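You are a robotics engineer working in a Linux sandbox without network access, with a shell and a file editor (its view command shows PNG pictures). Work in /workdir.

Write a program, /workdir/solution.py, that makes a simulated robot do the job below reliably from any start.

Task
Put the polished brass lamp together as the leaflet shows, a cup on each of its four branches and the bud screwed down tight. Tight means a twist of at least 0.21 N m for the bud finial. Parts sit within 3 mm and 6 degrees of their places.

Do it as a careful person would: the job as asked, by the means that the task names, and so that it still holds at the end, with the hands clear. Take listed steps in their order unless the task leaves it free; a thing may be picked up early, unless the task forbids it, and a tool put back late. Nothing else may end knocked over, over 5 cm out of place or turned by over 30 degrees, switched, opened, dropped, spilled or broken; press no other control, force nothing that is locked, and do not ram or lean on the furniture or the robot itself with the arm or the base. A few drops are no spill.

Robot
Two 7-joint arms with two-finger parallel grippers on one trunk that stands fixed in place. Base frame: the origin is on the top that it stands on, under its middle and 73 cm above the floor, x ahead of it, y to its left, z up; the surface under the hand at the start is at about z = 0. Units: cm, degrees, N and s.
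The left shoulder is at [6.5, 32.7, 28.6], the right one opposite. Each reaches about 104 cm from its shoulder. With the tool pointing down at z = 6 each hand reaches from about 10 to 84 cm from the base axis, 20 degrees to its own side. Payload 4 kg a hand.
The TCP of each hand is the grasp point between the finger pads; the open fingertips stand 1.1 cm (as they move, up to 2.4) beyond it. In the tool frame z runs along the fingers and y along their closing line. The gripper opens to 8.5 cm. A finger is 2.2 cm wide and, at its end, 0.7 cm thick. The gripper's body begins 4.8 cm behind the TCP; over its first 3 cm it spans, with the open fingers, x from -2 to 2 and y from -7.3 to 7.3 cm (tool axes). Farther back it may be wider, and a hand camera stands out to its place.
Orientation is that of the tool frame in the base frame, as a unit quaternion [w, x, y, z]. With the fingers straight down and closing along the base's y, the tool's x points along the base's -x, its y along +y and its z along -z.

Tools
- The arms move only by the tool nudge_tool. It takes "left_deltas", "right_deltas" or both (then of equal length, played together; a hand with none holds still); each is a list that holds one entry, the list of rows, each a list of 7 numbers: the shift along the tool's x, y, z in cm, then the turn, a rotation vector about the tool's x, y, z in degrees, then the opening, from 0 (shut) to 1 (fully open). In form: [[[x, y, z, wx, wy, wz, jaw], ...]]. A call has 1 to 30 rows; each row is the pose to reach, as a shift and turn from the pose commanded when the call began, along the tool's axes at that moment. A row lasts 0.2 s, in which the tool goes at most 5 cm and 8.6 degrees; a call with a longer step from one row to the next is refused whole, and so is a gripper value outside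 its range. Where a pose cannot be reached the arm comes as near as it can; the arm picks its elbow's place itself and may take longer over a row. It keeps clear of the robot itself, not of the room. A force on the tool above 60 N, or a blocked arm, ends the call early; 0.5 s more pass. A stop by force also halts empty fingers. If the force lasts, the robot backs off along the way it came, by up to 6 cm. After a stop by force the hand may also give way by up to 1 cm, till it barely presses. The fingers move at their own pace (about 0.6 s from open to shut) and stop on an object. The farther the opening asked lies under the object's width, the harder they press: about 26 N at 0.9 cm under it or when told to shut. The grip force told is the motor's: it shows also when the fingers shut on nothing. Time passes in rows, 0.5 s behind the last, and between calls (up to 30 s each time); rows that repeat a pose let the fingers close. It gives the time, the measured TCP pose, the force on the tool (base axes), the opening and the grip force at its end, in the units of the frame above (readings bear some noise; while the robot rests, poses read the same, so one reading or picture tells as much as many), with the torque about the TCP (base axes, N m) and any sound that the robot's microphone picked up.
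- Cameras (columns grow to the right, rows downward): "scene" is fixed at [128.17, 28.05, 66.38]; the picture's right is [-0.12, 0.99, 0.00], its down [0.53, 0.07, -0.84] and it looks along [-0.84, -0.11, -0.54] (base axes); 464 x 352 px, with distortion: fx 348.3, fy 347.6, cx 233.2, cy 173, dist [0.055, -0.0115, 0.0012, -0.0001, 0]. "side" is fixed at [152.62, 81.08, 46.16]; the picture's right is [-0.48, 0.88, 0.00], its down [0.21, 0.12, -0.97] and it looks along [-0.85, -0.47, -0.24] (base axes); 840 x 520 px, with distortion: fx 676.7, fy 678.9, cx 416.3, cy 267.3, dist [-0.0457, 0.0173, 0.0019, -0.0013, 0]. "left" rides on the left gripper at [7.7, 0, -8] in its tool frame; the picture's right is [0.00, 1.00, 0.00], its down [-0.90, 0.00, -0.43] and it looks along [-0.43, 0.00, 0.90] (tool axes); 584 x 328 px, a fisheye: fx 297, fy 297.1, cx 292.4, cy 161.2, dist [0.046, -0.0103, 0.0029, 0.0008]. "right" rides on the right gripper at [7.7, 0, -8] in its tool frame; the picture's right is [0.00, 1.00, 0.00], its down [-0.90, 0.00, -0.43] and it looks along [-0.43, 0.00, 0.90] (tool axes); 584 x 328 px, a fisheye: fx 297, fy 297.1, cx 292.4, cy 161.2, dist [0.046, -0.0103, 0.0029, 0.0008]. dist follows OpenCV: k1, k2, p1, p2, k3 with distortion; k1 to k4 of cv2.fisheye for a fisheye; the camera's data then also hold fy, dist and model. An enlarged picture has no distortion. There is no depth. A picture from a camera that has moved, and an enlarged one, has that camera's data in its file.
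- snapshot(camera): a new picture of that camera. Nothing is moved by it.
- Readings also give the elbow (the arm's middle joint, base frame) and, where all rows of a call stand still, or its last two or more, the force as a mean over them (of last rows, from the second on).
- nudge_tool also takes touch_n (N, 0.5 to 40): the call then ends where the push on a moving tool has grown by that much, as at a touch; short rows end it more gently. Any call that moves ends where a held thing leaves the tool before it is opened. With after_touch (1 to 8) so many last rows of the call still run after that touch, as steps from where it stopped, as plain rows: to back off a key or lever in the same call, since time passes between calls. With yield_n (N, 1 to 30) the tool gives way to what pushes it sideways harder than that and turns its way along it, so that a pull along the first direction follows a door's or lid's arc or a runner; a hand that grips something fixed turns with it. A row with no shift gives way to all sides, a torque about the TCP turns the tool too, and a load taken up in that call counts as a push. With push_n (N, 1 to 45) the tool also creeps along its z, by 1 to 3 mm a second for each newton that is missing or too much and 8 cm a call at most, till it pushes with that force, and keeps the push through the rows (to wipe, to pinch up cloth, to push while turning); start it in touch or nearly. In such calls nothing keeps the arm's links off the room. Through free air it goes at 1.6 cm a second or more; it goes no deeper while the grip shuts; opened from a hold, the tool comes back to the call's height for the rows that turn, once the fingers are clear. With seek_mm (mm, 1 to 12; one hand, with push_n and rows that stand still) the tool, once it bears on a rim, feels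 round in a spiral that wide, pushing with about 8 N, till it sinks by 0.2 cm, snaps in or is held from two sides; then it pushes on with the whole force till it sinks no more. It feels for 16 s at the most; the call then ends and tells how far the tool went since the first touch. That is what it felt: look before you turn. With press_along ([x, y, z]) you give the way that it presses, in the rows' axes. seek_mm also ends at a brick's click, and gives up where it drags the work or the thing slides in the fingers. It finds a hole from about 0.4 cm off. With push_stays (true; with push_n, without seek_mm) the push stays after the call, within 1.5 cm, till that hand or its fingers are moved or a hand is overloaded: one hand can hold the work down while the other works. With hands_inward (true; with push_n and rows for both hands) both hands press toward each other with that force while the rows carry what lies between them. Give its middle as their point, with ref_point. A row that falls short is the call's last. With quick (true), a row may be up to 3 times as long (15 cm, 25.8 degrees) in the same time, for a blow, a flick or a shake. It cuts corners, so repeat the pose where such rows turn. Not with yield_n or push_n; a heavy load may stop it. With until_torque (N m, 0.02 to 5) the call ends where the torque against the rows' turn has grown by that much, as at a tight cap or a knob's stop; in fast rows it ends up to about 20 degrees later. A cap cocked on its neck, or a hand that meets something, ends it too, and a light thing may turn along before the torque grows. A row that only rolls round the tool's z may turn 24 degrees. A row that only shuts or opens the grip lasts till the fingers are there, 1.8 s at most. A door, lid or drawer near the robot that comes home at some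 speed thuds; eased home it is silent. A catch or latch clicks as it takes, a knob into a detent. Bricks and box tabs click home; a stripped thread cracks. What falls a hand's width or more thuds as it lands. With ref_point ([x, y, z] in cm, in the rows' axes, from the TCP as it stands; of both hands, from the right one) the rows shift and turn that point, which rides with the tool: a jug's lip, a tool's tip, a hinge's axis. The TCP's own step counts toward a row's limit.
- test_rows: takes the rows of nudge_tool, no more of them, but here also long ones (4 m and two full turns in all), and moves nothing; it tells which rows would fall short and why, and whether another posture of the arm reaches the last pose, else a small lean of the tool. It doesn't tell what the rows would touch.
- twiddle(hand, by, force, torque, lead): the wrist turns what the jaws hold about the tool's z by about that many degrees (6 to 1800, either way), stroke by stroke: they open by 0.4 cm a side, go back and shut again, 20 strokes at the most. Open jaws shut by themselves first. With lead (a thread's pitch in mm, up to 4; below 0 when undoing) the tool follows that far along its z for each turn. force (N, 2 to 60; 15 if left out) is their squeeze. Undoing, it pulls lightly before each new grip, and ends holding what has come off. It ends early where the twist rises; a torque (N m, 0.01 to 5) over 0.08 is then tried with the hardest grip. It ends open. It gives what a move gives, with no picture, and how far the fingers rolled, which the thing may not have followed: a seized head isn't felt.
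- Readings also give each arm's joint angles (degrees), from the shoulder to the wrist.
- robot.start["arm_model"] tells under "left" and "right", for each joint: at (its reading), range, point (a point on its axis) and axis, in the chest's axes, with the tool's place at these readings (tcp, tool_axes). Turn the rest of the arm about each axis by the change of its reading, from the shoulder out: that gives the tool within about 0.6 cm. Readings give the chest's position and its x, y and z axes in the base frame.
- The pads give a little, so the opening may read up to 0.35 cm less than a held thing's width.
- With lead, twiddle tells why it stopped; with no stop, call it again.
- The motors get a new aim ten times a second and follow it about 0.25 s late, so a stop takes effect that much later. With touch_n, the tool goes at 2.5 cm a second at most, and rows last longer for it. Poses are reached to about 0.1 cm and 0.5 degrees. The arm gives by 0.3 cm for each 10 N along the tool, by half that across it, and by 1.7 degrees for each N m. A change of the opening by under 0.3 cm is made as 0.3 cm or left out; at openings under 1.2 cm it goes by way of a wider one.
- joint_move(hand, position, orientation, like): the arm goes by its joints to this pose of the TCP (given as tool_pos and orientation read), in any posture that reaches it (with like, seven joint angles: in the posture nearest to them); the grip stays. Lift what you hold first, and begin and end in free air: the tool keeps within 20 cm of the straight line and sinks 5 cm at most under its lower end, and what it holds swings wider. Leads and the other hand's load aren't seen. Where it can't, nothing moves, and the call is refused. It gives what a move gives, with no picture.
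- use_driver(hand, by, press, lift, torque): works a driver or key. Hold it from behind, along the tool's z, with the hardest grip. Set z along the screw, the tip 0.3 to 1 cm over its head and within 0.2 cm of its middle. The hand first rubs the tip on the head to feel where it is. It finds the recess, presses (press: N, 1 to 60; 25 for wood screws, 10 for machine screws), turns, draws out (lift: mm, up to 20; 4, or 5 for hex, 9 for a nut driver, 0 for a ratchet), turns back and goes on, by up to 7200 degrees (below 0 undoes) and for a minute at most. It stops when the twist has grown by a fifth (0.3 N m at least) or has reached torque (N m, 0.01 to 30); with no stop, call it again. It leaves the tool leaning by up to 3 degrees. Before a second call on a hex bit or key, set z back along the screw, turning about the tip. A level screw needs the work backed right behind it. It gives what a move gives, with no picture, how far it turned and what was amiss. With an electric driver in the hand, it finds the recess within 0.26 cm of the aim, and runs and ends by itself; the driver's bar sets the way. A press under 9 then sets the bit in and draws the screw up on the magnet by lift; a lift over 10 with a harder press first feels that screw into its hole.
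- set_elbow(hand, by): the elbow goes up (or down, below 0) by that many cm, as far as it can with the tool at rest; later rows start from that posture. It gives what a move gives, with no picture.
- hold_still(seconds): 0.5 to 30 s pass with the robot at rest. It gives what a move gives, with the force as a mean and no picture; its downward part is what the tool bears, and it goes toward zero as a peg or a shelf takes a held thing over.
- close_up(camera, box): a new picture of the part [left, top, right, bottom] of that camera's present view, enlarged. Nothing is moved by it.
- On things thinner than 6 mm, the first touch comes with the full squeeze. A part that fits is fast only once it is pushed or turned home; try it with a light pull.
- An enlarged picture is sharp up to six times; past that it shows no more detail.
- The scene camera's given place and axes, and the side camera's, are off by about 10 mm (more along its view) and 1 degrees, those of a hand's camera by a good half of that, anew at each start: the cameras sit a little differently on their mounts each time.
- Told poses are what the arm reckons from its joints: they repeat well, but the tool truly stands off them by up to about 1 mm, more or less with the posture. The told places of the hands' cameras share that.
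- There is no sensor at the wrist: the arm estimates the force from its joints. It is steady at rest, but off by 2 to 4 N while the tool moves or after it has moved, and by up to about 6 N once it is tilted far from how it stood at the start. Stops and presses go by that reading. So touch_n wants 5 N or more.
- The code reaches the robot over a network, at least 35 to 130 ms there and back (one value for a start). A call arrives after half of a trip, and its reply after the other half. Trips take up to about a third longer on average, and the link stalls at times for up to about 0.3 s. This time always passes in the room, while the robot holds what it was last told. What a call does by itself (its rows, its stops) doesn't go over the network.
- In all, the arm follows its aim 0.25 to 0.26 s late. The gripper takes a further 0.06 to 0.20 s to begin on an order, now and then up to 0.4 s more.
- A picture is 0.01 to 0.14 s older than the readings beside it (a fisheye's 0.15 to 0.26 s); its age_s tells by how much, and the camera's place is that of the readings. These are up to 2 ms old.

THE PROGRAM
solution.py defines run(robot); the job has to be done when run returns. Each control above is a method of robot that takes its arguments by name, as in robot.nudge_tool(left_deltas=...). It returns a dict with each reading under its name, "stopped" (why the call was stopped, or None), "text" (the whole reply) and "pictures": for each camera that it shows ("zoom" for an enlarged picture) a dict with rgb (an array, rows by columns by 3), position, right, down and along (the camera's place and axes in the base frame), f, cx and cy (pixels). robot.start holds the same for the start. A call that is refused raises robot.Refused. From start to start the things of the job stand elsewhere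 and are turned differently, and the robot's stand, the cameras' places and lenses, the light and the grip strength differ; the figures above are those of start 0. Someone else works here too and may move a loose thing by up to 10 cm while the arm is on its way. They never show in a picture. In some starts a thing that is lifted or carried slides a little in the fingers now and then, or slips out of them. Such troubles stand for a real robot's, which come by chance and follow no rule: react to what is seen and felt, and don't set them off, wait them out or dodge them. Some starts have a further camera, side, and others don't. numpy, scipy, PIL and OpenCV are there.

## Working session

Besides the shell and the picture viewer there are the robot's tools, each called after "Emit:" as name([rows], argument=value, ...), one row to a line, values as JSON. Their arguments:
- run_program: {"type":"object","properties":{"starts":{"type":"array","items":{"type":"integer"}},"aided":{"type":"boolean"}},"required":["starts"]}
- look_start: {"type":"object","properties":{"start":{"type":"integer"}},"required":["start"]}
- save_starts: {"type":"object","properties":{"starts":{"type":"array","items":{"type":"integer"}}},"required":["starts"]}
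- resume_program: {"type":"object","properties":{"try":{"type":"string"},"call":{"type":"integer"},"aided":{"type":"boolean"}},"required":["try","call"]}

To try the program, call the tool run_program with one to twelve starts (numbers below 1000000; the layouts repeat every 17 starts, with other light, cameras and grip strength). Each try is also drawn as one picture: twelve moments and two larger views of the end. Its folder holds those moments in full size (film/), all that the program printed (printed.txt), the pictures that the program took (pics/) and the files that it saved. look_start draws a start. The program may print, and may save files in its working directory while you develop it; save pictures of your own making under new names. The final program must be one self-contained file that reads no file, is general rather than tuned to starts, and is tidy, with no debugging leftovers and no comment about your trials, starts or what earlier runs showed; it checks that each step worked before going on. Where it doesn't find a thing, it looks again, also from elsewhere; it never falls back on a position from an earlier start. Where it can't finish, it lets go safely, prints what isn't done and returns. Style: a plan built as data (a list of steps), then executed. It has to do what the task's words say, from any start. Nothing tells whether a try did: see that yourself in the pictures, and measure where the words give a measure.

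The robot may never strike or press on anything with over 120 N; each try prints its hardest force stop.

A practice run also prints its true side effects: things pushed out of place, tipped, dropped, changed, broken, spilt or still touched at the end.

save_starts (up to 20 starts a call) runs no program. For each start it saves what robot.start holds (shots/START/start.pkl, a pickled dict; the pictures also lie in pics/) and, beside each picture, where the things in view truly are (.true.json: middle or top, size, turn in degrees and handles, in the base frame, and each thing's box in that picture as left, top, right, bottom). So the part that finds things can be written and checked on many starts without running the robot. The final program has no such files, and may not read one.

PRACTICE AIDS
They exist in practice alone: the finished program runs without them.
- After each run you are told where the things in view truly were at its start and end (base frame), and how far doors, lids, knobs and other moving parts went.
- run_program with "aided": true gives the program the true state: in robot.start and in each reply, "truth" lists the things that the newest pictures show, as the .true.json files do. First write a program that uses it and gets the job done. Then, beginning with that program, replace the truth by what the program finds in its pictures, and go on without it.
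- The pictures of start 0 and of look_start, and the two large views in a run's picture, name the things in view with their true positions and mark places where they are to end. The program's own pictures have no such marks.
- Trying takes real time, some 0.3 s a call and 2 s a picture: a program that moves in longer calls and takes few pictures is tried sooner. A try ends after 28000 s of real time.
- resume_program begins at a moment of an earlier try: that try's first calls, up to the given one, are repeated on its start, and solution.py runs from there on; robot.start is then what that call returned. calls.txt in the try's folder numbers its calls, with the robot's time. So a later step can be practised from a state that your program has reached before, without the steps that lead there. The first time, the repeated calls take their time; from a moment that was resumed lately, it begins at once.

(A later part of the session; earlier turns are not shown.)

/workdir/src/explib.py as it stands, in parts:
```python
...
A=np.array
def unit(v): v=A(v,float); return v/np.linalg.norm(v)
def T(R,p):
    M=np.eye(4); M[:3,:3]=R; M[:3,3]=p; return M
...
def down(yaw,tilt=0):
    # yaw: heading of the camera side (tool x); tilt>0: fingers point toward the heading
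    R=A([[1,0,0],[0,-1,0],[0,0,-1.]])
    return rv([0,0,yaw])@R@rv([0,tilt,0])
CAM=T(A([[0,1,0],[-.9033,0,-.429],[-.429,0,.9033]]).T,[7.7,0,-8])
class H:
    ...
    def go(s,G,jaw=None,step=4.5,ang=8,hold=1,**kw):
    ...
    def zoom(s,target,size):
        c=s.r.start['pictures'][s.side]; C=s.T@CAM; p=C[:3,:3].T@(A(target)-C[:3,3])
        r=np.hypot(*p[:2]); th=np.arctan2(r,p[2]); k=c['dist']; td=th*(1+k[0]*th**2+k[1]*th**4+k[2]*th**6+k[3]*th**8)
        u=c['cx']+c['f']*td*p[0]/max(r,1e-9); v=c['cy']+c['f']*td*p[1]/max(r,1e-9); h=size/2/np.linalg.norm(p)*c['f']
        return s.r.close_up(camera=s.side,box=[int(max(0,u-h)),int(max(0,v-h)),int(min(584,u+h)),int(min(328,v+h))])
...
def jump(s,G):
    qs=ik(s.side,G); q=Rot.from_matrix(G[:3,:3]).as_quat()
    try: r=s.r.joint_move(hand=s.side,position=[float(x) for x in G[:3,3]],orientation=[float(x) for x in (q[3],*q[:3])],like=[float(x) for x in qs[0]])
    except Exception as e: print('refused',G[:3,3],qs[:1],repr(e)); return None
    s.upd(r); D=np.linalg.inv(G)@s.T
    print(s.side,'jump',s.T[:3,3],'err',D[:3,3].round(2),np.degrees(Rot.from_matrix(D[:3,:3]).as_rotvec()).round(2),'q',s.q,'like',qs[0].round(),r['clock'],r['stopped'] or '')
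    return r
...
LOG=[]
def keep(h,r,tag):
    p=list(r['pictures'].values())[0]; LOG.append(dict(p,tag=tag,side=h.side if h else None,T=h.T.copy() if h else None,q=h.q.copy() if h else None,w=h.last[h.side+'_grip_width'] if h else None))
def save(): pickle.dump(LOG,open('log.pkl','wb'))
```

```bash
cd /workdir; cat > w/ba.py <<'E'
import pickle, numpy as np, cv2, sys
from scipy.spatial.transform import Rotation as Rot
from scipy.optimize import least_squares
from scipy.sparse import lil_matrix
np.set_printoptions(suppress=True,linewidth=200,precision=3)
def campose(p):
    M=np.eye(4); U,_,V=np.linalg.svd(np.column_stack([p['right'],p['down'],p['along']])); M[:3,:3]=U@V; M[:3,3]=p['position']; return M
def se3(x):
    M=np.eye(4); M[:3,:3]=Rot.from_rotvec(np.radians(x[3:6])).as_matrix(); M[:3,3]=x[:3]; return M
def norm(p,uv):
    if 'dist' in p:
        K=np.array([[p['f'],0,p['cx']],[0,p['fy'],p['cy']],[0,0,1]])
        return cv2.fisheye.undistortPoints(uv.reshape(-1,1,2).astype(float),K,np.array(p['dist'])).reshape(-1,2)
    return (uv-[p['cx'],p['cy']])/p['f']
if __name__=='__main__':
    L=pickle.load(open(sys.argv[1],'rb'))
    for p in L[:8]: print(p['tag'],p['rgb'].shape,p['f'],p['cx'],p['cy'],p.get('fy'),(np.linalg.inv(p['T'])@campose(p))[:3].ravel())
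E
python3 w/ba.py runs/004_start5/log.pkl; python3 - <<'E'
import pickle,cv2,numpy as np
L=pickle.load(open('/workdir/runs/004_start5/log.pkl','rb'))
rows=[]
for n in ('stout lamp stem','branch hub','crown dish','bud finial','wick cup','slim lamp stem'):
    ims=[cv2.resize(p['rgb'][:,:,::-1],(250,250),interpolation=cv2.INTER_AREA) for p in L if p['tag']==n]
    ims=ims[:11:2]; ims+=[ims[0]*0]*(6-len(ims)); rows.append(np.hstack(ims))
cv2.imwrite('/workdir/w/m.png',np.vstack(rows))
E
```

```text
wide (328, 584, 3) 297.0 292.4 161.2 297.1 [-0.001 -0.903 -0.43   7.72   1.    -0.001 -0.002 -0.082  0.002 -0.43   0.903 -8.015]
board (584, 584, 3) 614.8 295.5 292.4 None [-0.002 -0.903 -0.43   7.72   1.    -0.001 -0.002 -0.082  0.002 -0.43   0.903 -8.015]
stout lamp stem (584, 584, 3) 1552.5 764.8 683.3 None [-0.002 -0.903 -0.43   7.72   1.    -0.001 -0.002 -0.082  0.002 -0.43   0.903 -8.015]
branch hub (584, 584, 3) 1648.3 703.1 334.9 None [-0.002 -0.903 -0.43   7.72   1.    -0.001 -0.002 -0.082  0.002 -0.43   0.903 -8.015]
crown dish (584, 584, 3) 1594.1 -181.8 748.7 None [-0.002 -0.903 -0.43   7.72   1.    -0.001 -0.002 -0.082  0.002 -0.43   0.903 -8.015]
bud finial (584, 584, 3) 1766.4 211.3 1098.0 None [-0.002 -0.903 -0.43   7.729  1.    -0.001 -0.002 -0.082  0.002 -0.43   0.903 -8.011]
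wick cup (584, 584, 3) 1667.3 276.9 243.7 None [-0.002 -0.903 -0.43   7.729  1.    -0.001 -0.003 -0.082  0.002 -0.43   0.903 -8.011]
slim lamp stem (584, 584, 3) 1567.3 719.3 -437.2 None [-0.002 -0.903 -0.43   7.729  1.    -0.001 -0.003 -0.082  0.002 -0.43   0.903 -8.011]
```

View /workdir/w/m.png

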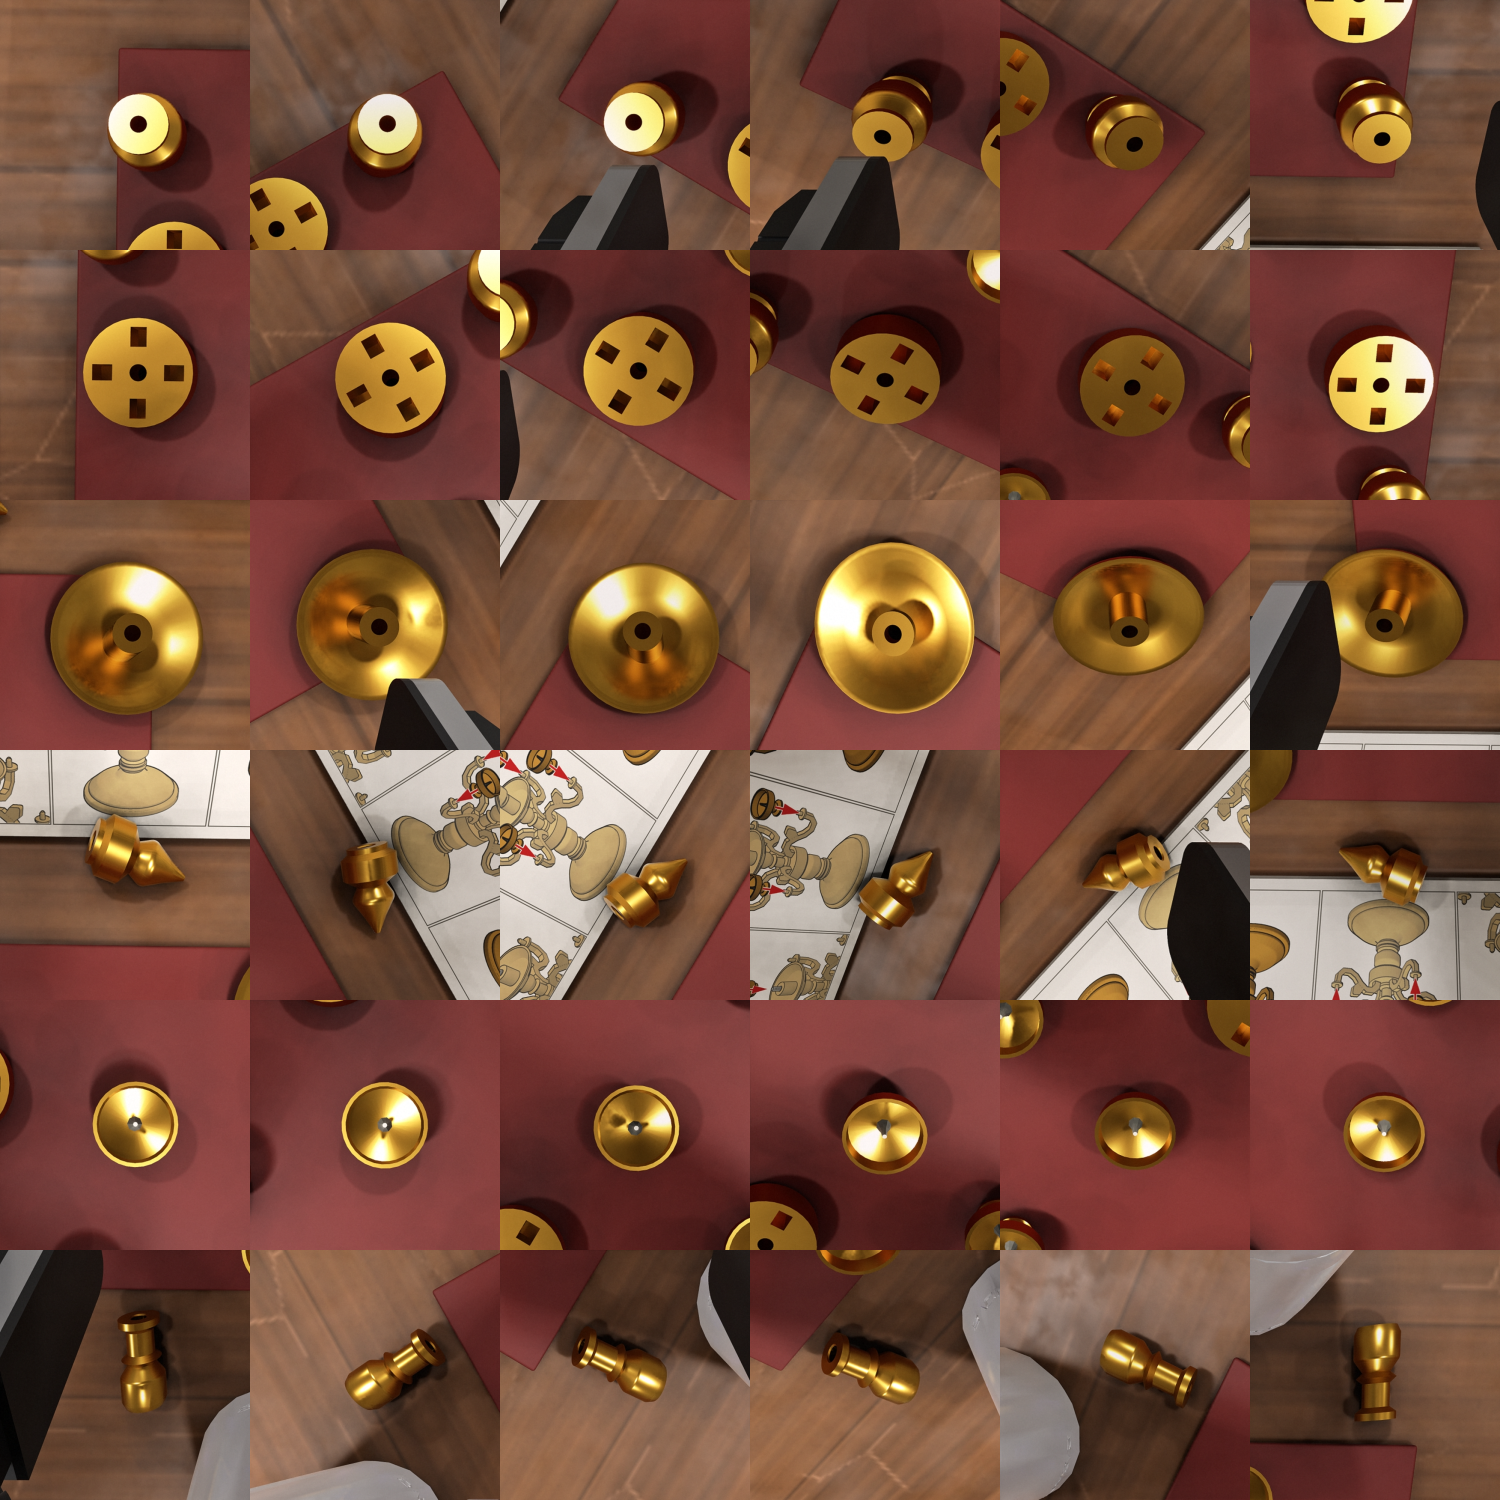

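```bash
cd /workdir; cat >> w/ba.py <<'E'
    V=[p for p in L if p['tag'] in ('wide','board','crown dish','bud finial','slim lamp stem')]
    poses=sorted({tuple(p['T'][:3,3]) for p in V}); 
    sift=cv2.SIFT_create(contrastThreshold=0.008)
    F=[]
    for p in V:
        g=cv2.cvtColor(p['rgb'],cv2.COLOR_RGB2GRAY); k,d=sift.detectAndCompute(g,None)
        uv=np.array([x.pt for x in k]); n=norm(p,uv); C=campose(p); ray=np.c_[n,np.ones(len(n))]@C[:3,:3].T
        F.append((n,d,ray,C))
    obs=[]
    for i in range(len(V)):
        for j in range(i):
            if np.linalg.norm(F[i][3][:3,3]-F[j][3][:3,3])<3: continue
            for m,m2 in cv2.BFMatcher().knnMatch(F[i][1],F[j][1],k=2):
                if m.distance<.7*m2.distance:
                    a,b=F[i][2][m.queryIdx],F[j][2][m.trainIdx]; n=np.cross(a,b); t=F[j][3][:3,3]-F[i][3][:3,3]
                    if abs(n@t)/np.linalg.norm(n)>2.5: continue
                    s=np.cross(t,b)@n/(n@n); X=F[i][3][:3,3]+s*a
                    if -3<X[2]<3 and s>0: obs.append((i,j,*F[i][0][m.queryIdx],*F[j][0][m.trainIdx],V[i]['f'],V[j]['f']))
    O=np.array(obs); print(len(O))
    I,J=O[:,0].astype(int),O[:,1].astype(int); pid=np.array([poses.index(tuple(p['T'][:3,3])) for p in V]); C0=np.array([f[3] for f in F])
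    def tri(x):
        C=C0@se3(x[:6])
        if len(x)>6: C=np.array([c@se3(x[6+6*k:12+6*k]) for c,k in zip(C,pid)])
        a=np.einsum('nij,nj->ni',C[I,:3,:3],np.c_[O[:,2:4],np.ones(len(O))]); b=np.einsum('nij,nj->ni',C[J,:3,:3],np.c_[O[:,4:6],np.ones(len(O))])
        n=np.cross(a,b); t=C[J,:3,3]-C[I,:3,3]; s=(np.cross(t,b)*n).sum(1)/(n*n).sum(1); X=C[I,:3,3]+s[:,None]*a
        return (n*t).sum(1)/np.linalg.norm(n,axis=1),X
    def res(x):
        e=tri(x)[0]/.02
        return np.r_[e,x[6:]/np.tile([.05,.05,.05,.1,.1,.1],(len(x)-6)//6)]
    r=least_squares(res,np.zeros(6),loss='cauchy',f_scale=20); r=least_squares(res,r.x,loss='cauchy'); e,X=tri(r.x); print(r.x,np.median(abs(e)),np.percentile(X[:,2],[10,25,50,75,90]))
    r=least_squares(res,np.r_[r.x,np.zeros(6*len(poses))],loss='cauchy'); e,X=tri(r.x); print(r.x.reshape(-1,6),np.median(abs(e)),np.percentile(X[:,2],[10,25,50,75,90]))
    print(np.histogram(X[abs(e)<.03,2],np.arange(-.6,1.3,.1))[0])
    pickle.dump((r.x,poses),open('w/ba5.pkl','wb'))
E
time python3 w/ba.py runs/004_start5/log.pkl | tail -n +9
```

```text
10565
[-0.535 -0.033 -0.97  -0.041  0.129  0.017] 0.06980060212077772 [-0.337 -0.005  0.367  1.584  2.684]
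[[-0.033 -0.035 14.94   1.192  3.221  0.467]
 [-0.656 -4.147 10.395  0.008 -0.015 -0.001]
 [-0.03   8.628  3.334 -0.015 -0.016  0.001]
 [-0.135 10.653  4.145  0.006  0.011  0.005]
 [-0.156 10.635  4.136  0.005  0.012  0.005]
 [ 0.024  0.016  0.05  -0.002 -0.008 -0.002]
 [-0.028  0.006 -0.054  0.001  0.002 -0.001]
 [-0.016 -0.004 -0.022 -0.007 -0.006  0.   ]
 [-0.002  0.008  0.008 -0.001  0.007 -0.   ]
 [ 0.049 -0.039  0.005 -0.001 -0.002 -0.001]
 [ 0.034 10.658  2.086  0.     0.007  0.002]
 [ 0.047 10.629  2.119  0.002  0.007 -0.002]
 [ 0.001 10.602  2.092  0.     0.01  -0.005]] 0.0027629278853446805 [25.028 25.041 25.052 25.062 25.072]
[0 0 0 0 0 0 0 0 0 0 0 0 0 0 0 0 0 0]
real	0m38.388s
user	1m2.381s
sys	0m1.057s
```

```bash
cd /workdir; cat >> src/explib.py <<'E'
def lookfrom(target,along,dist,up=(0,0,1)):
    z=unit(along); y=-unit(A(up)-z*(z@A(up))); C=T(np.column_stack([np.cross(y,z),y,z]),A(target)-dist*z)
    return C@np.linalg.inv(CAM)
def shift(G,v): G=G.copy(); G[:3,3]+=v; return G
E
cat > w/e3.py <<'E'
def run(robot):
    R=H(robot,'right'); L=H(robot,'left'); t=time.time()
    tr={}
    for x in robot.start['truth']: tr.setdefault(x['name'],[]).append(A(x['centre']))
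    P=A([45,0,30.])
    L.jump(T(down(-90),[35,40,45]))
    L.jump(lookfrom(P,[0,-1,0],22))
    R.jump(T(down(-90),P))
    for yaw in (-90,0):
        for jaw in (1,.5,0):
            R.go(T(down(yaw),P),jaw,hold=5); keep(L,L.zoom(P+[0,0,5],20),f'grip{yaw}_{jaw}'); LOG[-1]['other']=R.T.copy(); LOG[-1]['ow']=R.last['right_grip_width']
            if yaw==0: keep(R,robot.snapshot(camera='right'),'own')
    for n,dz in (('stout lamp stem',1.4),('branch hub',1.1),('slim lamp stem',2.3),('crown dish',1.0),('wick cup',1.4),('bud finial',-.6)):
        c=tr[n][0]; G=T(down(-90),c+[0,0,dz]); op=.8 if n!='crown dish' else .45
        R.go(shift(G,[0,0,25]),op); R.go(shift(G,[0,0,5])); R.go(G,step=1); R.go(G,0,hold=5); R.go(shift(G,[0,0,25]))
        R.go(T(down(-90),P)); keep(R,R.zoom(P-[0,0,dz],9),n+' own')
        keep(L,L.zoom(P-[0,0,dz],7.5 if n!='crown dish' else 10),n+' side'); LOG[-1]['other']=R.T.copy()
        G2=T(down(-90,-90),P-[0,dz,0]); R.go(G2); keep(L,L.zoom(P,7.5 if n!='crown dish' else 10),n+' below'); LOG[-1]['other']=R.T.copy()
        R.go(shift(G,[0,0,25])); R.go(shift(G,[0,0,5])); R.go(shift(G,[0,0,.1]),step=1); R.go(shift(G,[0,0,.1]),op,hold=4);  R.go(shift(G,[0,0,25]))
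    save(); print(time.time()-t)
E
cat src/explib.py w/e3.py > solution.py
```

```text
(no output)
```

Emit:
run_program(starts=[6], aided=true)

```text
start 6: the program crashed; ended at 18 s after 5 calls; force stops 0; side effects: none; picture: runs/005_start6/film.png
truly, at the start (base frame, cm): lamp foot middle [19.8, 4.9, 10.1], turned 175.0 degrees; stout lamp stem middle [41.7, -19.1, 2.8], turned 6.0 degrees; branch hub middle [28.5, -16.9, 1.9], turned -28.0 degrees; slim lamp stem middle [17.6, -17.4, 3.3], turned 158.0 degrees; crown dish middle [37.2, -36.3, 2.0], turned -84.0 degrees; lamp branch middle [33.9, 37.3, 2.1], turned -60.0 degrees; lamp branch middle [21.9, 35.0, 1.5], turned 176.0 degrees; lamp branch middle [18.5, 23.8, 1.5], turned 144.0 degrees; lamp branch middle [26.8, 45.2, 1.1], turned 150.0 degrees; wick cup middle [28.3, -26.9, 2.2], turned -88.0 degrees; wick cup middle [28.5, -34.9, 2.2], turned -88.0 degrees; wick cup middle [20.3, -27.2, 2.2], turned -88.0 degrees; wick cup middle [20.6, -35.2, 2.2], turned -88.0 degrees; bud finial middle [36.8, -24.2, 3.4], turned -88.0 degrees; brass lamp leaflet middle [57.2, -24.9, 13.3], turned -88.0 degrees; lamp parts board middle [29.8, -26.4, 0.4], turned -88.0 degrees
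truly, at the end (base frame, cm): lamp foot middle [19.8, 4.9, 10.1], turned 175.0 degrees; stout lamp stem middle [41.7, -19.1, 2.8], turned 6.0 degrees; branch hub middle [28.5, -16.9, 1.9], turned -28.0 degrees; slim lamp stem middle [17.6, -17.4, 3.3], turned 158.0 degrees; crown dish middle [37.2, -36.3, 2.0], turned -84.0 degrees; lamp branch middle [33.9, 37.3, 2.1], turned -60.0 degrees; lamp branch middle [21.9, 35.0, 1.5], turned 176.0 degrees; lamp branch middle [18.5, 23.8, 1.5], turned 144.0 degrees; lamp branch middle [26.8, 45.2, 1.1], turned 150.0 degrees; wick cup middle [28.3, -26.9, 2.2], turned -88.0 degrees; wick cup middle [28.5, -34.9, 2.2], turned -88.0 degrees; wick cup middle [20.3, -27.2, 2.2], turned -88.0 degrees; wick cup middle [20.6, -35.2, 2.2], turned -88.0 degrees; bud finial middle [36.8, -24.2, 3.4], turned -88.0 degrees; brass lamp leaflet middle [57.2, -24.9, 13.3], turned -88.0 degrees; lamp parts board middle [29.8, -26.4, 0.4], turned -88.0 degrees
left jump [34.97 40.01 45.07] err [-0.01  0.03 -0.07] [-0.    0.16 -0.16] q [-17.8  -1.5  -3.8  81.6  -0.1  99.9 103.9] like [-14.  -2.  -0.  82.  -0. 100. 104.] 2.7 
refused [45.    11.47  26.477] [array([-30.54 ,  72.863, -29.178, 111.244, 109.035, -88.683,  -8.003])] Refused('it found no way there; nothing moved')
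right jump [44.99 -0.03 30.  ] err [0.03 0.01 0.  ] [ 0.   -0.32 -0.32] q [  40.4   28.2    0.8   70.4   -0.6   81.3 -129.3] like [  40.   28.   -0.   70.   -0.   81. -130.] 16.5 
right at [44.99 -0.02 29.99] err [0.02 0.01 0.01] [-0.    0.32  0.16] q [  40.9   28.6    1.    69.8   -0.2   82.  -130.1] F [-0.6, -1.0, -2.0] w 8.51 
Traceback (most recent call last):
  File "solution.py", line 89, in run
    R.go(T(down(yaw),P),jaw,hold=5); keep(L,L.zoom(P+[0,0,5],20),f'grip{yaw}_{jaw}'); LOG[-1]['other']=R.T.copy(); LOG[-1]['ow']=R.last['right_grip_width']
                                            ~~~~~~^^^^^^^^^^^^^^
  File "solution.py", line 40, in zoom
    return s.r.close_up(camera=s.side,box=[int(max(0,u-h)),int(max(0,v-h)),int(min(584,u+h)),int(min(328,v+h))])
           ~~~~~~~~~~~~^^^^^^^^^^^^^^^^^^^^^^^^^^^^^^^^^^^^^^^^^^^^^^^^^^^^^^^^^^^^^^^^^^^^^^^^^^^^^^^^^^^^^^^^^
Refused: -238 is not a number from 0 to 328
```

```bash
cd /workdir; sed -i 's/L.jump(lookfrom(P,\[0,-1,0\],22))/L.jump(lookfrom(P,[0,-1,0],24,(0,0,-1)))/; s/P=A(\[45,0,30.\])/P=A([45,-15,30.])/' w/e3.py; sed -i 's/^    L.jump(T(down(-90),\[35,40,45\]))/    R.jump(T(down(-90),[35,-35,35]))/' w/e3.py;  sed -i 's/G2=T(down(-90,-90),P-\[0,dz,0\])/G2=T(down(-90,-80),P-[0,dz,0])/' w/e3.py; cat src/explib.py w/e3.py > solution.py
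```

```text
(no output)
```

Emit:
run_program(starts=[6], aided=true)

```text
start 6: the program ran to its end; ended at 184 s after 108 calls; force stops 0; side effects: none; picture: runs/006_start6/film.png
truly, at the start (base frame, cm): lamp foot middle [19.8, 4.9, 10.1], turned 175.0 degrees; stout lamp stem middle [41.7, -19.1, 2.8], turned 6.0 degrees; branch hub middle [28.5, -16.9, 1.9], turned -28.0 degrees; slim lamp stem middle [17.6, -17.4, 3.3], turned 158.0 degrees; crown dish middle [37.2, -36.3, 2.0], turned -84.0 degrees; lamp branch middle [33.9, 37.3, 2.1], turned -60.0 degrees; lamp branch middle [21.9, 35.0, 1.5], turned 176.0 degrees; lamp branch middle [18.5, 23.8, 1.5], turned 144.0 degrees; lamp branch middle [26.8, 45.2, 1.1], turned 150.0 degrees; wick cup middle [28.3, -26.9, 2.2], turned -88.0 degrees; wick cup middle [28.5, -34.9, 2.2], turned -88.0 degrees; wick cup middle [20.3, -27.2, 2.2], turned -88.0 degrees; wick cup middle [20.6, -35.2, 2.2], turned -88.0 degrees; bud finial middle [36.8, -24.2, 3.4], turned -88.0 degrees; brass lamp leaflet middle [57.2, -24.9, 13.3], turned -88.0 degrees; lamp parts board middle [29.8, -26.4, 0.4], turned -88.0 degrees
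truly, at the end (base frame, cm): lamp foot middle [19.8, 4.9, 10.1], turned 175.0 degrees; stout lamp stem middle [41.7, -19.0, 2.8], turned 7.0 degrees; branch hub middle [28.6, -16.9, 1.9], turned -34.0 degrees; slim lamp stem middle [17.6, -17.4, 3.3], turned 158.0 degrees; crown dish middle [37.1, -36.3, 2.0], turned -84.0 degrees; lamp branch middle [33.9, 37.3, 2.1], turned -60.0 degrees; lamp branch middle [21.9, 35.0, 1.5], turned 176.0 degrees; lamp branch middle [18.5, 23.8, 1.5], turned 144.0 degrees; lamp branch middle [26.8, 45.2, 1.1], turned 150.0 degrees; wick cup middle [28.3, -27.0, 2.2], turned -89.0 degrees; wick cup middle [28.6, -34.9, 2.2], turned -88.0 degrees; wick cup middle [20.3, -27.2, 2.2], turned -88.0 degrees; wick cup middle [20.6, -35.2, 2.2], turned -88.0 degrees; bud finial middle [36.8, -24.2, 3.4], turned -88.0 degrees; brass lamp leaflet middle [57.2, -24.9, 13.3], turned -88.0 degrees; lamp parts board middle [29.8, -26.4, 0.4], turned -88.0 degrees
24 -26.85   8.58] err [-0.05  0.06  0.02] [ 0.08  0.08 -0.16] q [ -22.2   24.1  -47.7  141.6   40.8   27.7 -150.2] F [-0.5, -1.1, -0.8] w 4.19 
right at [ 28.32 -26.9    3.67] err [ 0.   -0.02  0.03] [-0.08 -0.08 -0.16] q [  -1.9   30.   -22.1  145.1   57.5   12.7 -164.3] F [-1.9, 0.0, -0.2] w 4.19 
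right at [ 28.32 -26.91   3.76] err [ 0.01 -0.02 -0.06] [-0.08 -0.08 -0.16] q [  -2.5   29.8  -22.8  145.    57.    13.1 -163.8] F [-1.6, -0.5, -0.8] w 6.78 
right at [ 28.25 -26.8   28.59] err [-0.1   0.05  0.01] [0.24 0.08 0.4 ] q [-55.8 -16.6 -52.8 117.4 -13.7  73.  -82.2] F [-0.6, -1.1, -1.8] w 6.78 
right at [ 36.83 -24.16  27.77] err [-0.04 -0.03  0.03] [-0.32 -0.   -0.16] q [ -43.8   14.1  -71.4  106.4   14.2   69.8 -122. ] F [-2.9, -2.6, -1.2] w 6.78 
right at [ 36.75 -24.27   7.73] err [0.07 0.05 0.07] [-0.    0.16 -0.16] q [ -17.9   33.8  -46.1  127.    42.9   36.2 -149.7] F [-1.2, -2.3, -1.9] w 6.78 
right at [ 36.8  -24.19   2.84] err [-0.01  0.   -0.04] [-0.    0.16 -0.16] q [  -9.5   38.9  -34.9  129.2   52.3   27.1 -158. ] F [-0.5, -0.2, -0.4] w 6.78 
right at [ 36.74 -24.13   3.14] err [-0.07  0.06 -0.34] [ 0.08 -0.08  0.16] q [  -9.9   38.5  -35.5  129.2   51.6   27.4 -157.6] F [-5.1, -1.1, 7.6] w 3.07 
right at [ 36.9  -24.37  27.49] err [ 0.17 -0.1   0.31] [ 0.24 -0.08  0.32] q [ -42.8   12.6  -68.4  107.2   12.6   68.4 -120. ] F [-0.3, -1.3, -4.2] w 3.07 
right at [ 44.99 -14.97  29.96] err [-0.03  0.01  0.04] [ 0.    0.   -0.16] q [ -13.    27.6  -58.9   85.8   23.7   80.  -137. ] F [-0.3, -0.5, -3.0] w 3.07 
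right at [ 45.08 -14.45  30.05] err [-0.04 -0.08 -0.06] [ 0.33 -0.13  0.14] q [-60.5  77.7 -88.2 112.   -2.6  38.8 -92.6] F [-0.9, -1.4, -6.8] w 3.07 
right at [ 36.78 -24.18  27.8 ] err [-0.02  0.02  0.  ] [-0.24 -0.08 -0.08] q [ -46.    16.1  -75.6  106.4   16.4   70.5 -124.7] F [-1.1, 0.0, -1.4] w 3.07 
right at [ 36.8  -24.24   7.76] err [0.04 0.   0.04] [ 0.    0.   -0.16] q [ -19.3   34.6  -48.3  126.8   44.5   37.3 -151.3] F [-0.5, -0.4, -3.2] w 3.07 
right at [ 36.83 -24.15   3.13] err [-0.05 -0.03 -0.23] [ 0.    0.   -0.16] q [ -10.1   38.6  -35.7  129.    51.8   27.7 -157.4] F [-0.5, 0.1, 4.6] w 3.07 
right at [ 36.81 -24.29   2.7 ] err [ 0.09 -0.01  0.2 ] [ 0.    0.   -0.16] q [  -8.6   38.6  -33.2  129.3   51.3   26.  -156.7] F [-0.2, 0.8, -1.2] w 6.85 
right at [ 36.78 -24.16  27.77] err [-0.04  0.02  0.03] [0.16 0.   0.16] q [ -42.1   12.1  -67.7  106.8   12.    69.  -119.7] F [-0.8, 0.7, -2.9] w 6.85 
262.16920256614685
```

```bash
cd /workdir; cat runs/006_start6/printed.txt | awk '{print $NF}' | tr '\n' ' '; python3 - <<'E'
import pickle,cv2,numpy as np
L=pickle.load(open('/workdir/runs/006_start6/log.pkl','rb'))
g=lambda k,w:[cv2.resize(p['rgb'][:,:,::-1],(w,w),interpolation=cv2.INTER_AREA) for p in L if p['tag'].endswith(k)]
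s=g(' side',500); cv2.imwrite('/workdir/w/m.png',np.vstack([np.hstack(s[:3]),np.hstack(s[3:])]))
gr=[cv2.resize(p['rgb'][:,:,::-1],(250,250),interpolation=cv2.INTER_AREA) for p in L if p['tag'].startswith('grip')]
cv2.imwrite('/workdir/w/m2.png',np.vstack([np.hstack(g(' below',250)),np.hstack(g(' own',250)),np.hstack(gr)]))
E
```

```text
11.6 22.2 24.4 8.51 4.29 0.0 8.51 4.32 0.0 6.85 6.85 6.85 4.29 4.29 4.29 4.29 4.29 4.29 4.29 6.85 6.85 6.88 6.85 6.85 5.79 5.79 5.79 5.79 5.79 5.76 5.76 6.85 6.85 6.85 6.85 6.85 0.0 0.0 0.0 0.0 0.0 0.0 0.0 6.78 6.78 3.81 3.81 3.97 2.24 2.24 2.24 2.24 2.24 2.24 2.24 3.58 one 6.78 6.78 6.78 4.19 4.19 4.19 4.19 4.19 4.19 4.19 6.78 6.78 6.78 6.78 6.78 3.07 3.07 3.07 3.07 3.07 3.07 3.07 6.85 6.85 262.16920256614685 
```

View /workdir/w/m.png

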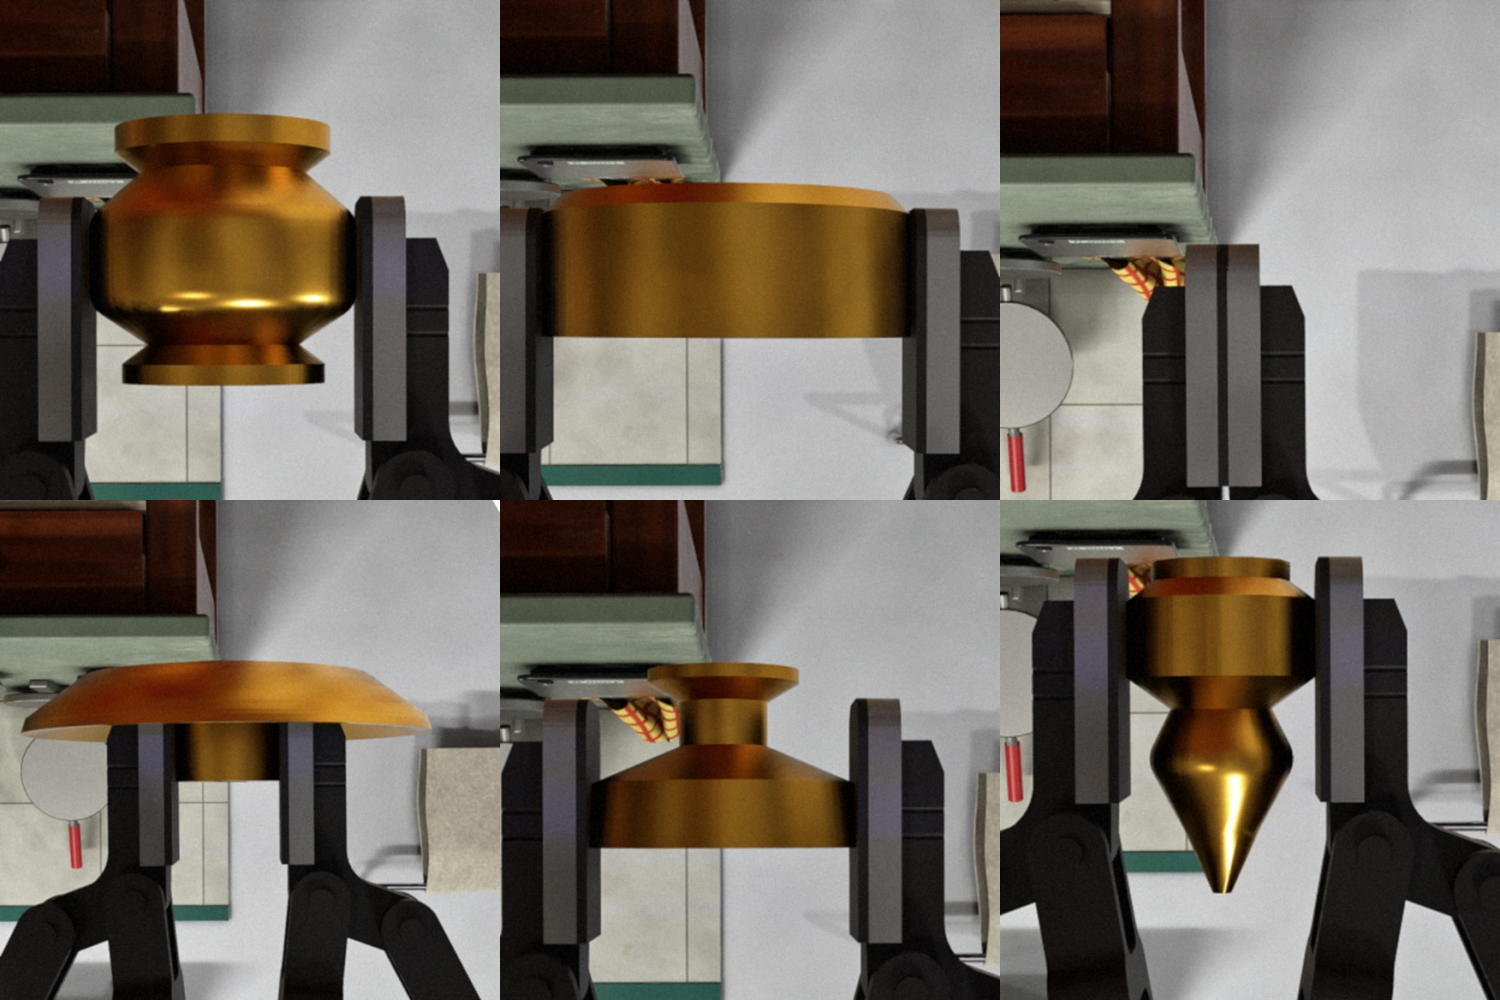

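View /workdir/w/m2.png

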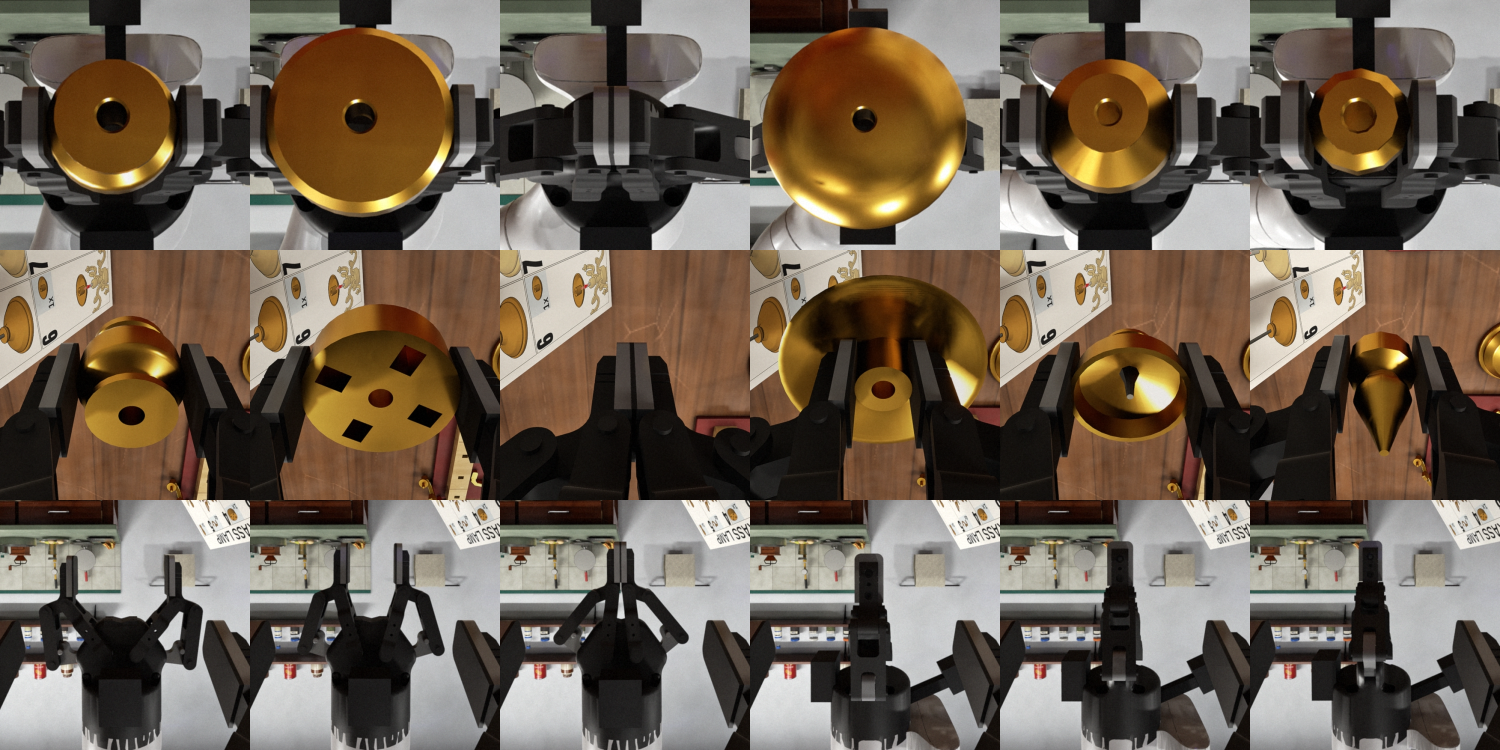

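Emit:
save_starts(starts=[17,18,19,20,21,22,23,24,25,26,27,28,29,30,31,32,33,34,35,36])

```text
shots/17: start.pkl, pics/000_scene.true.json, pics/000_right.true.json, pics/000_left.true.json, pics/000_side.true.json
shots/18: start.pkl, pics/000_scene.true.json, pics/000_right.true.json, pics/000_left.true.json, pics/000_side.true.json
shots/19: start.pkl, pics/000_scene.true.json, pics/000_right.true.json, pics/000_left.true.json, pics/000_side.true.json
shots/20: start.pkl, pics/000_scene.true.json, pics/000_right.true.json, pics/000_left.true.json, pics/000_side.true.json
shots/21: start.pkl, pics/000_scene.true.json, pics/000_right.true.json, pics/000_left.true.json, pics/000_side.true.json
shots/22: start.pkl, pics/000_scene.true.json, pics/000_right.true.json, pics/000_left.true.json, pics/000_side.true.json
shots/23: start.pkl, pics/000_scene.true.json, pics/000_right.true.json, pics/000_left.true.json, pics/000_side.true.json
shots/24: start.pkl, pics/000_scene.true.json, pics/000_right.true.json, pics/000_left.true.json, pics/000_side.true.json
shots/25: start.pkl, pics/000_scene.true.json, pics/000_right.true.json, pics/000_left.true.json, pics/000_side.true.json
shots/26: start.pkl, pics/000_scene.true.json, pics/000_right.true.json, pics/000_left.true.json, pics/000_side.true.json
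shots/27: start.pkl, pics/000_scene.true.json, pics/000_right.true.json, pics/000_left.true.json, pics/000_side.true.json
shots/28: start.pkl, pics/000_scene.true.json, pics/000_right.true.json, pics/000_left.true.json, pics/000_side.true.json
shots/29: start.pkl, pics/000_scene.true.json, pics/000_right.true.json, pics/000_left.true.json, pics/000_side.true.json
shots/30: start.pkl, pics/000_scene.true.json, pics/000_right.true.json, pics/000_left.true.json, pics/000_side.true.json
shots/31: start.pkl, pics/000_scene.true.json, pics/000_right.true.json, pics/000_left.true.json, pics/000_side.true.json
shots/32: start.pkl, pics/000_scene.true.json, pics/000_right.true.json, pics/000_left.true.json, pics/000_side.true.json
shots/33: start.pkl, pics/000_scene.true.json, pics/000_right.true.json, pics/000_left.true.json, pics/000_side.true.json
shots/34: start.pkl, pics/000_scene.true.json, pics/000_right.true.json, pics/000_left.true.json, pics/000_side.true.json
shots/35: start.pkl, pics/000_scene.true.json, pics/000_right.true.json, pics/000_left.true.json, pics/000_side.true.json
shots/36: start.pkl, pics/000_scene.true.json, pics/000_right.true.json, pics/000_left.true.json, pics/000_side.true.json
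```

```bash
cd /workdir; grep -n "17\.\|right at \[ 1" runs/006_start6/printed.txt | sed -n 1,200p | grep "right at \[ 1[0-9]\." | head -4 | cut -c1-220; python3 - <<'E'
import cv2, numpy as np, pickle
ims=[]
for i in range(0,37):
    s=pickle.load(open(f'shots/{i}/start.pkl','rb'))
    side='left' if s['left_tool_pos'][1]>20 else 'right'
    im=s['pictures'][side]['rgb'][:,:,::-1].copy(); im=cv2.resize(im,(292,164),interpolation=cv2.INTER_AREA)
    cv2.putText(im,str(i)+('' if 'side' in s['pictures'] else ' noside'),(4,14),0,.5,(0,255,255),1); ims.append(im)
ims=ims[1:]
cv2.imwrite('w/m.png',np.vstack([np.hstack(ims[k:k+6]) for k in range(0,36,6)]))
import json
for i in (0,17,34,1,18,35):
    t=json.load(open(f'shots/{i}/pics/000_scene.true.json')); s=pickle.load(open(f'shots/{i}/start.pkl','rb'))
    print(i,[x['centre'] for x in t['things']][:7], s['pictures']['scene']['position'], s['pictures']['left']['f'],s['pictures']['left']['rgb'].shape,s['pictures']['left']['model'], s['left_tool_pos'], s['pictures']['left']['position'])
E
```

```text
34:right at [ 17.63 -17.44  30.63] err [ 0.04 -0.03 -0.03] [-0.16 -0.16 -0.32] q [   8.6  -18.   -29.5  118.5   -9.2   77.5 -124.6] F [-0.5, -0.8, -0.6] w 6.85 
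35:right at [ 17.66 -17.41  10.7 ] err [ 0.01 -0.06 -0.1 ] [-0.32  0.32  0.16] q [   7.1   16.   -54.   145.    27.5   28.7 -174.7] F [-0.6, -0.7, -1.2] w 6.85 
36:right at [ 17.67 -17.41  10.71] err [ 0.01 -0.07 -5.11] [-0.24  0.24  0.  ] q [   7.1   15.9  -54.   145.    27.4   28.7 -174.6] F [-0.4, -0.8, -1.2] w 6.85 
37:right at [ 17.7  -17.32  10.42] err [-0.08 -0.1  -4.82] [-0.32  0.32  0.  ] q [   8.6   16.6  -52.6  145.1   28.6   28.1 -175.9] F [0.0, -1.1, 0.3] w 0.0 
0 [[32.4, 10.4, 10.1], [40.2, 36.6, 2.8], [46.6, 26.8, 1.9], [54.7, 24.0, 3.3], [51.6, 43.2, 2.0], [4.6, -12.8, 2.7], [17.9, -22.5, 1.2]] [128.17  28.05  66.38] 297.0 (328, 584, 3) fisheye [42.44, 33.97, 32.34] [34.73 33.97 40.25]
17 [[32.4, 10.4, 10.1], [40.2, 36.6, 2.8], [46.6, 26.8, 1.9], [54.7, 24.0, 3.3], [51.6, 43.2, 2.0], [4.6, -12.8, 2.7], [17.9, -22.5, 1.2]] [120.02  48.75  67.18] 297.0 (328, 584, 3) fisheye [42.7, 33.59, 30.45] [35.04 33.61 38.42]
34 [[32.4, 10.4, 10.1], [40.2, 36.6, 2.8], [46.6, 26.8, 1.9], [54.7, 24.0, 3.3], [51.6, 43.2, 2.0], [4.6, -12.8, 2.7], [17.9, -22.5, 1.2]] [105.24  16.34  96.43] 297.0 (328, 584, 3) fisheye [43.24, 32.92, 31.46] [35.54 32.94 39.41]
1 [[25.2, 3.5, 10.1], [40.3, -18.4, 2.8], [28.8, -17.3, 1.9], [36.1, -26.0, 3.3], [38.8, -34.3, 2.0], [15.1, 42.1, 1.1], [33.4, 41.4, 1.2]] [-16.43 -92.32  89.89] 297.0 (328, 584, 3) fisheye [54.06, 5.16, 35.52] [46.38  5.19 43.47]
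18 [[25.2, 3.5, 10.1], [40.3, -18.4, 2.8], [28.8, -17.3, 1.9], [36.1, -26.0, 3.3], [38.8, -34.3, 2.0], [15.1, 42.1, 1.1], [33.4, 41.4, 1.2]] [-8.36 47.71 91.41] 297.0 (328, 584, 3) fisheye [53.52, 9.32, 27.87] [45.81  9.33 35.84]
35 [[25.2, 3.5, 10.1], [40.3, -18.4, 2.8], [28.8, -17.3, 1.9], [36.1, -26.0, 3.3], [38.8, -34.3, 2.0], [15.1, 42.1, 1.1], [33.4, 41.4, 1.2]] [82.17 60.94 62.68] 297.0 (328, 584, 3) fisheye [44.79, 10.18, 29.34] [37.08 10.19 37.31]
```

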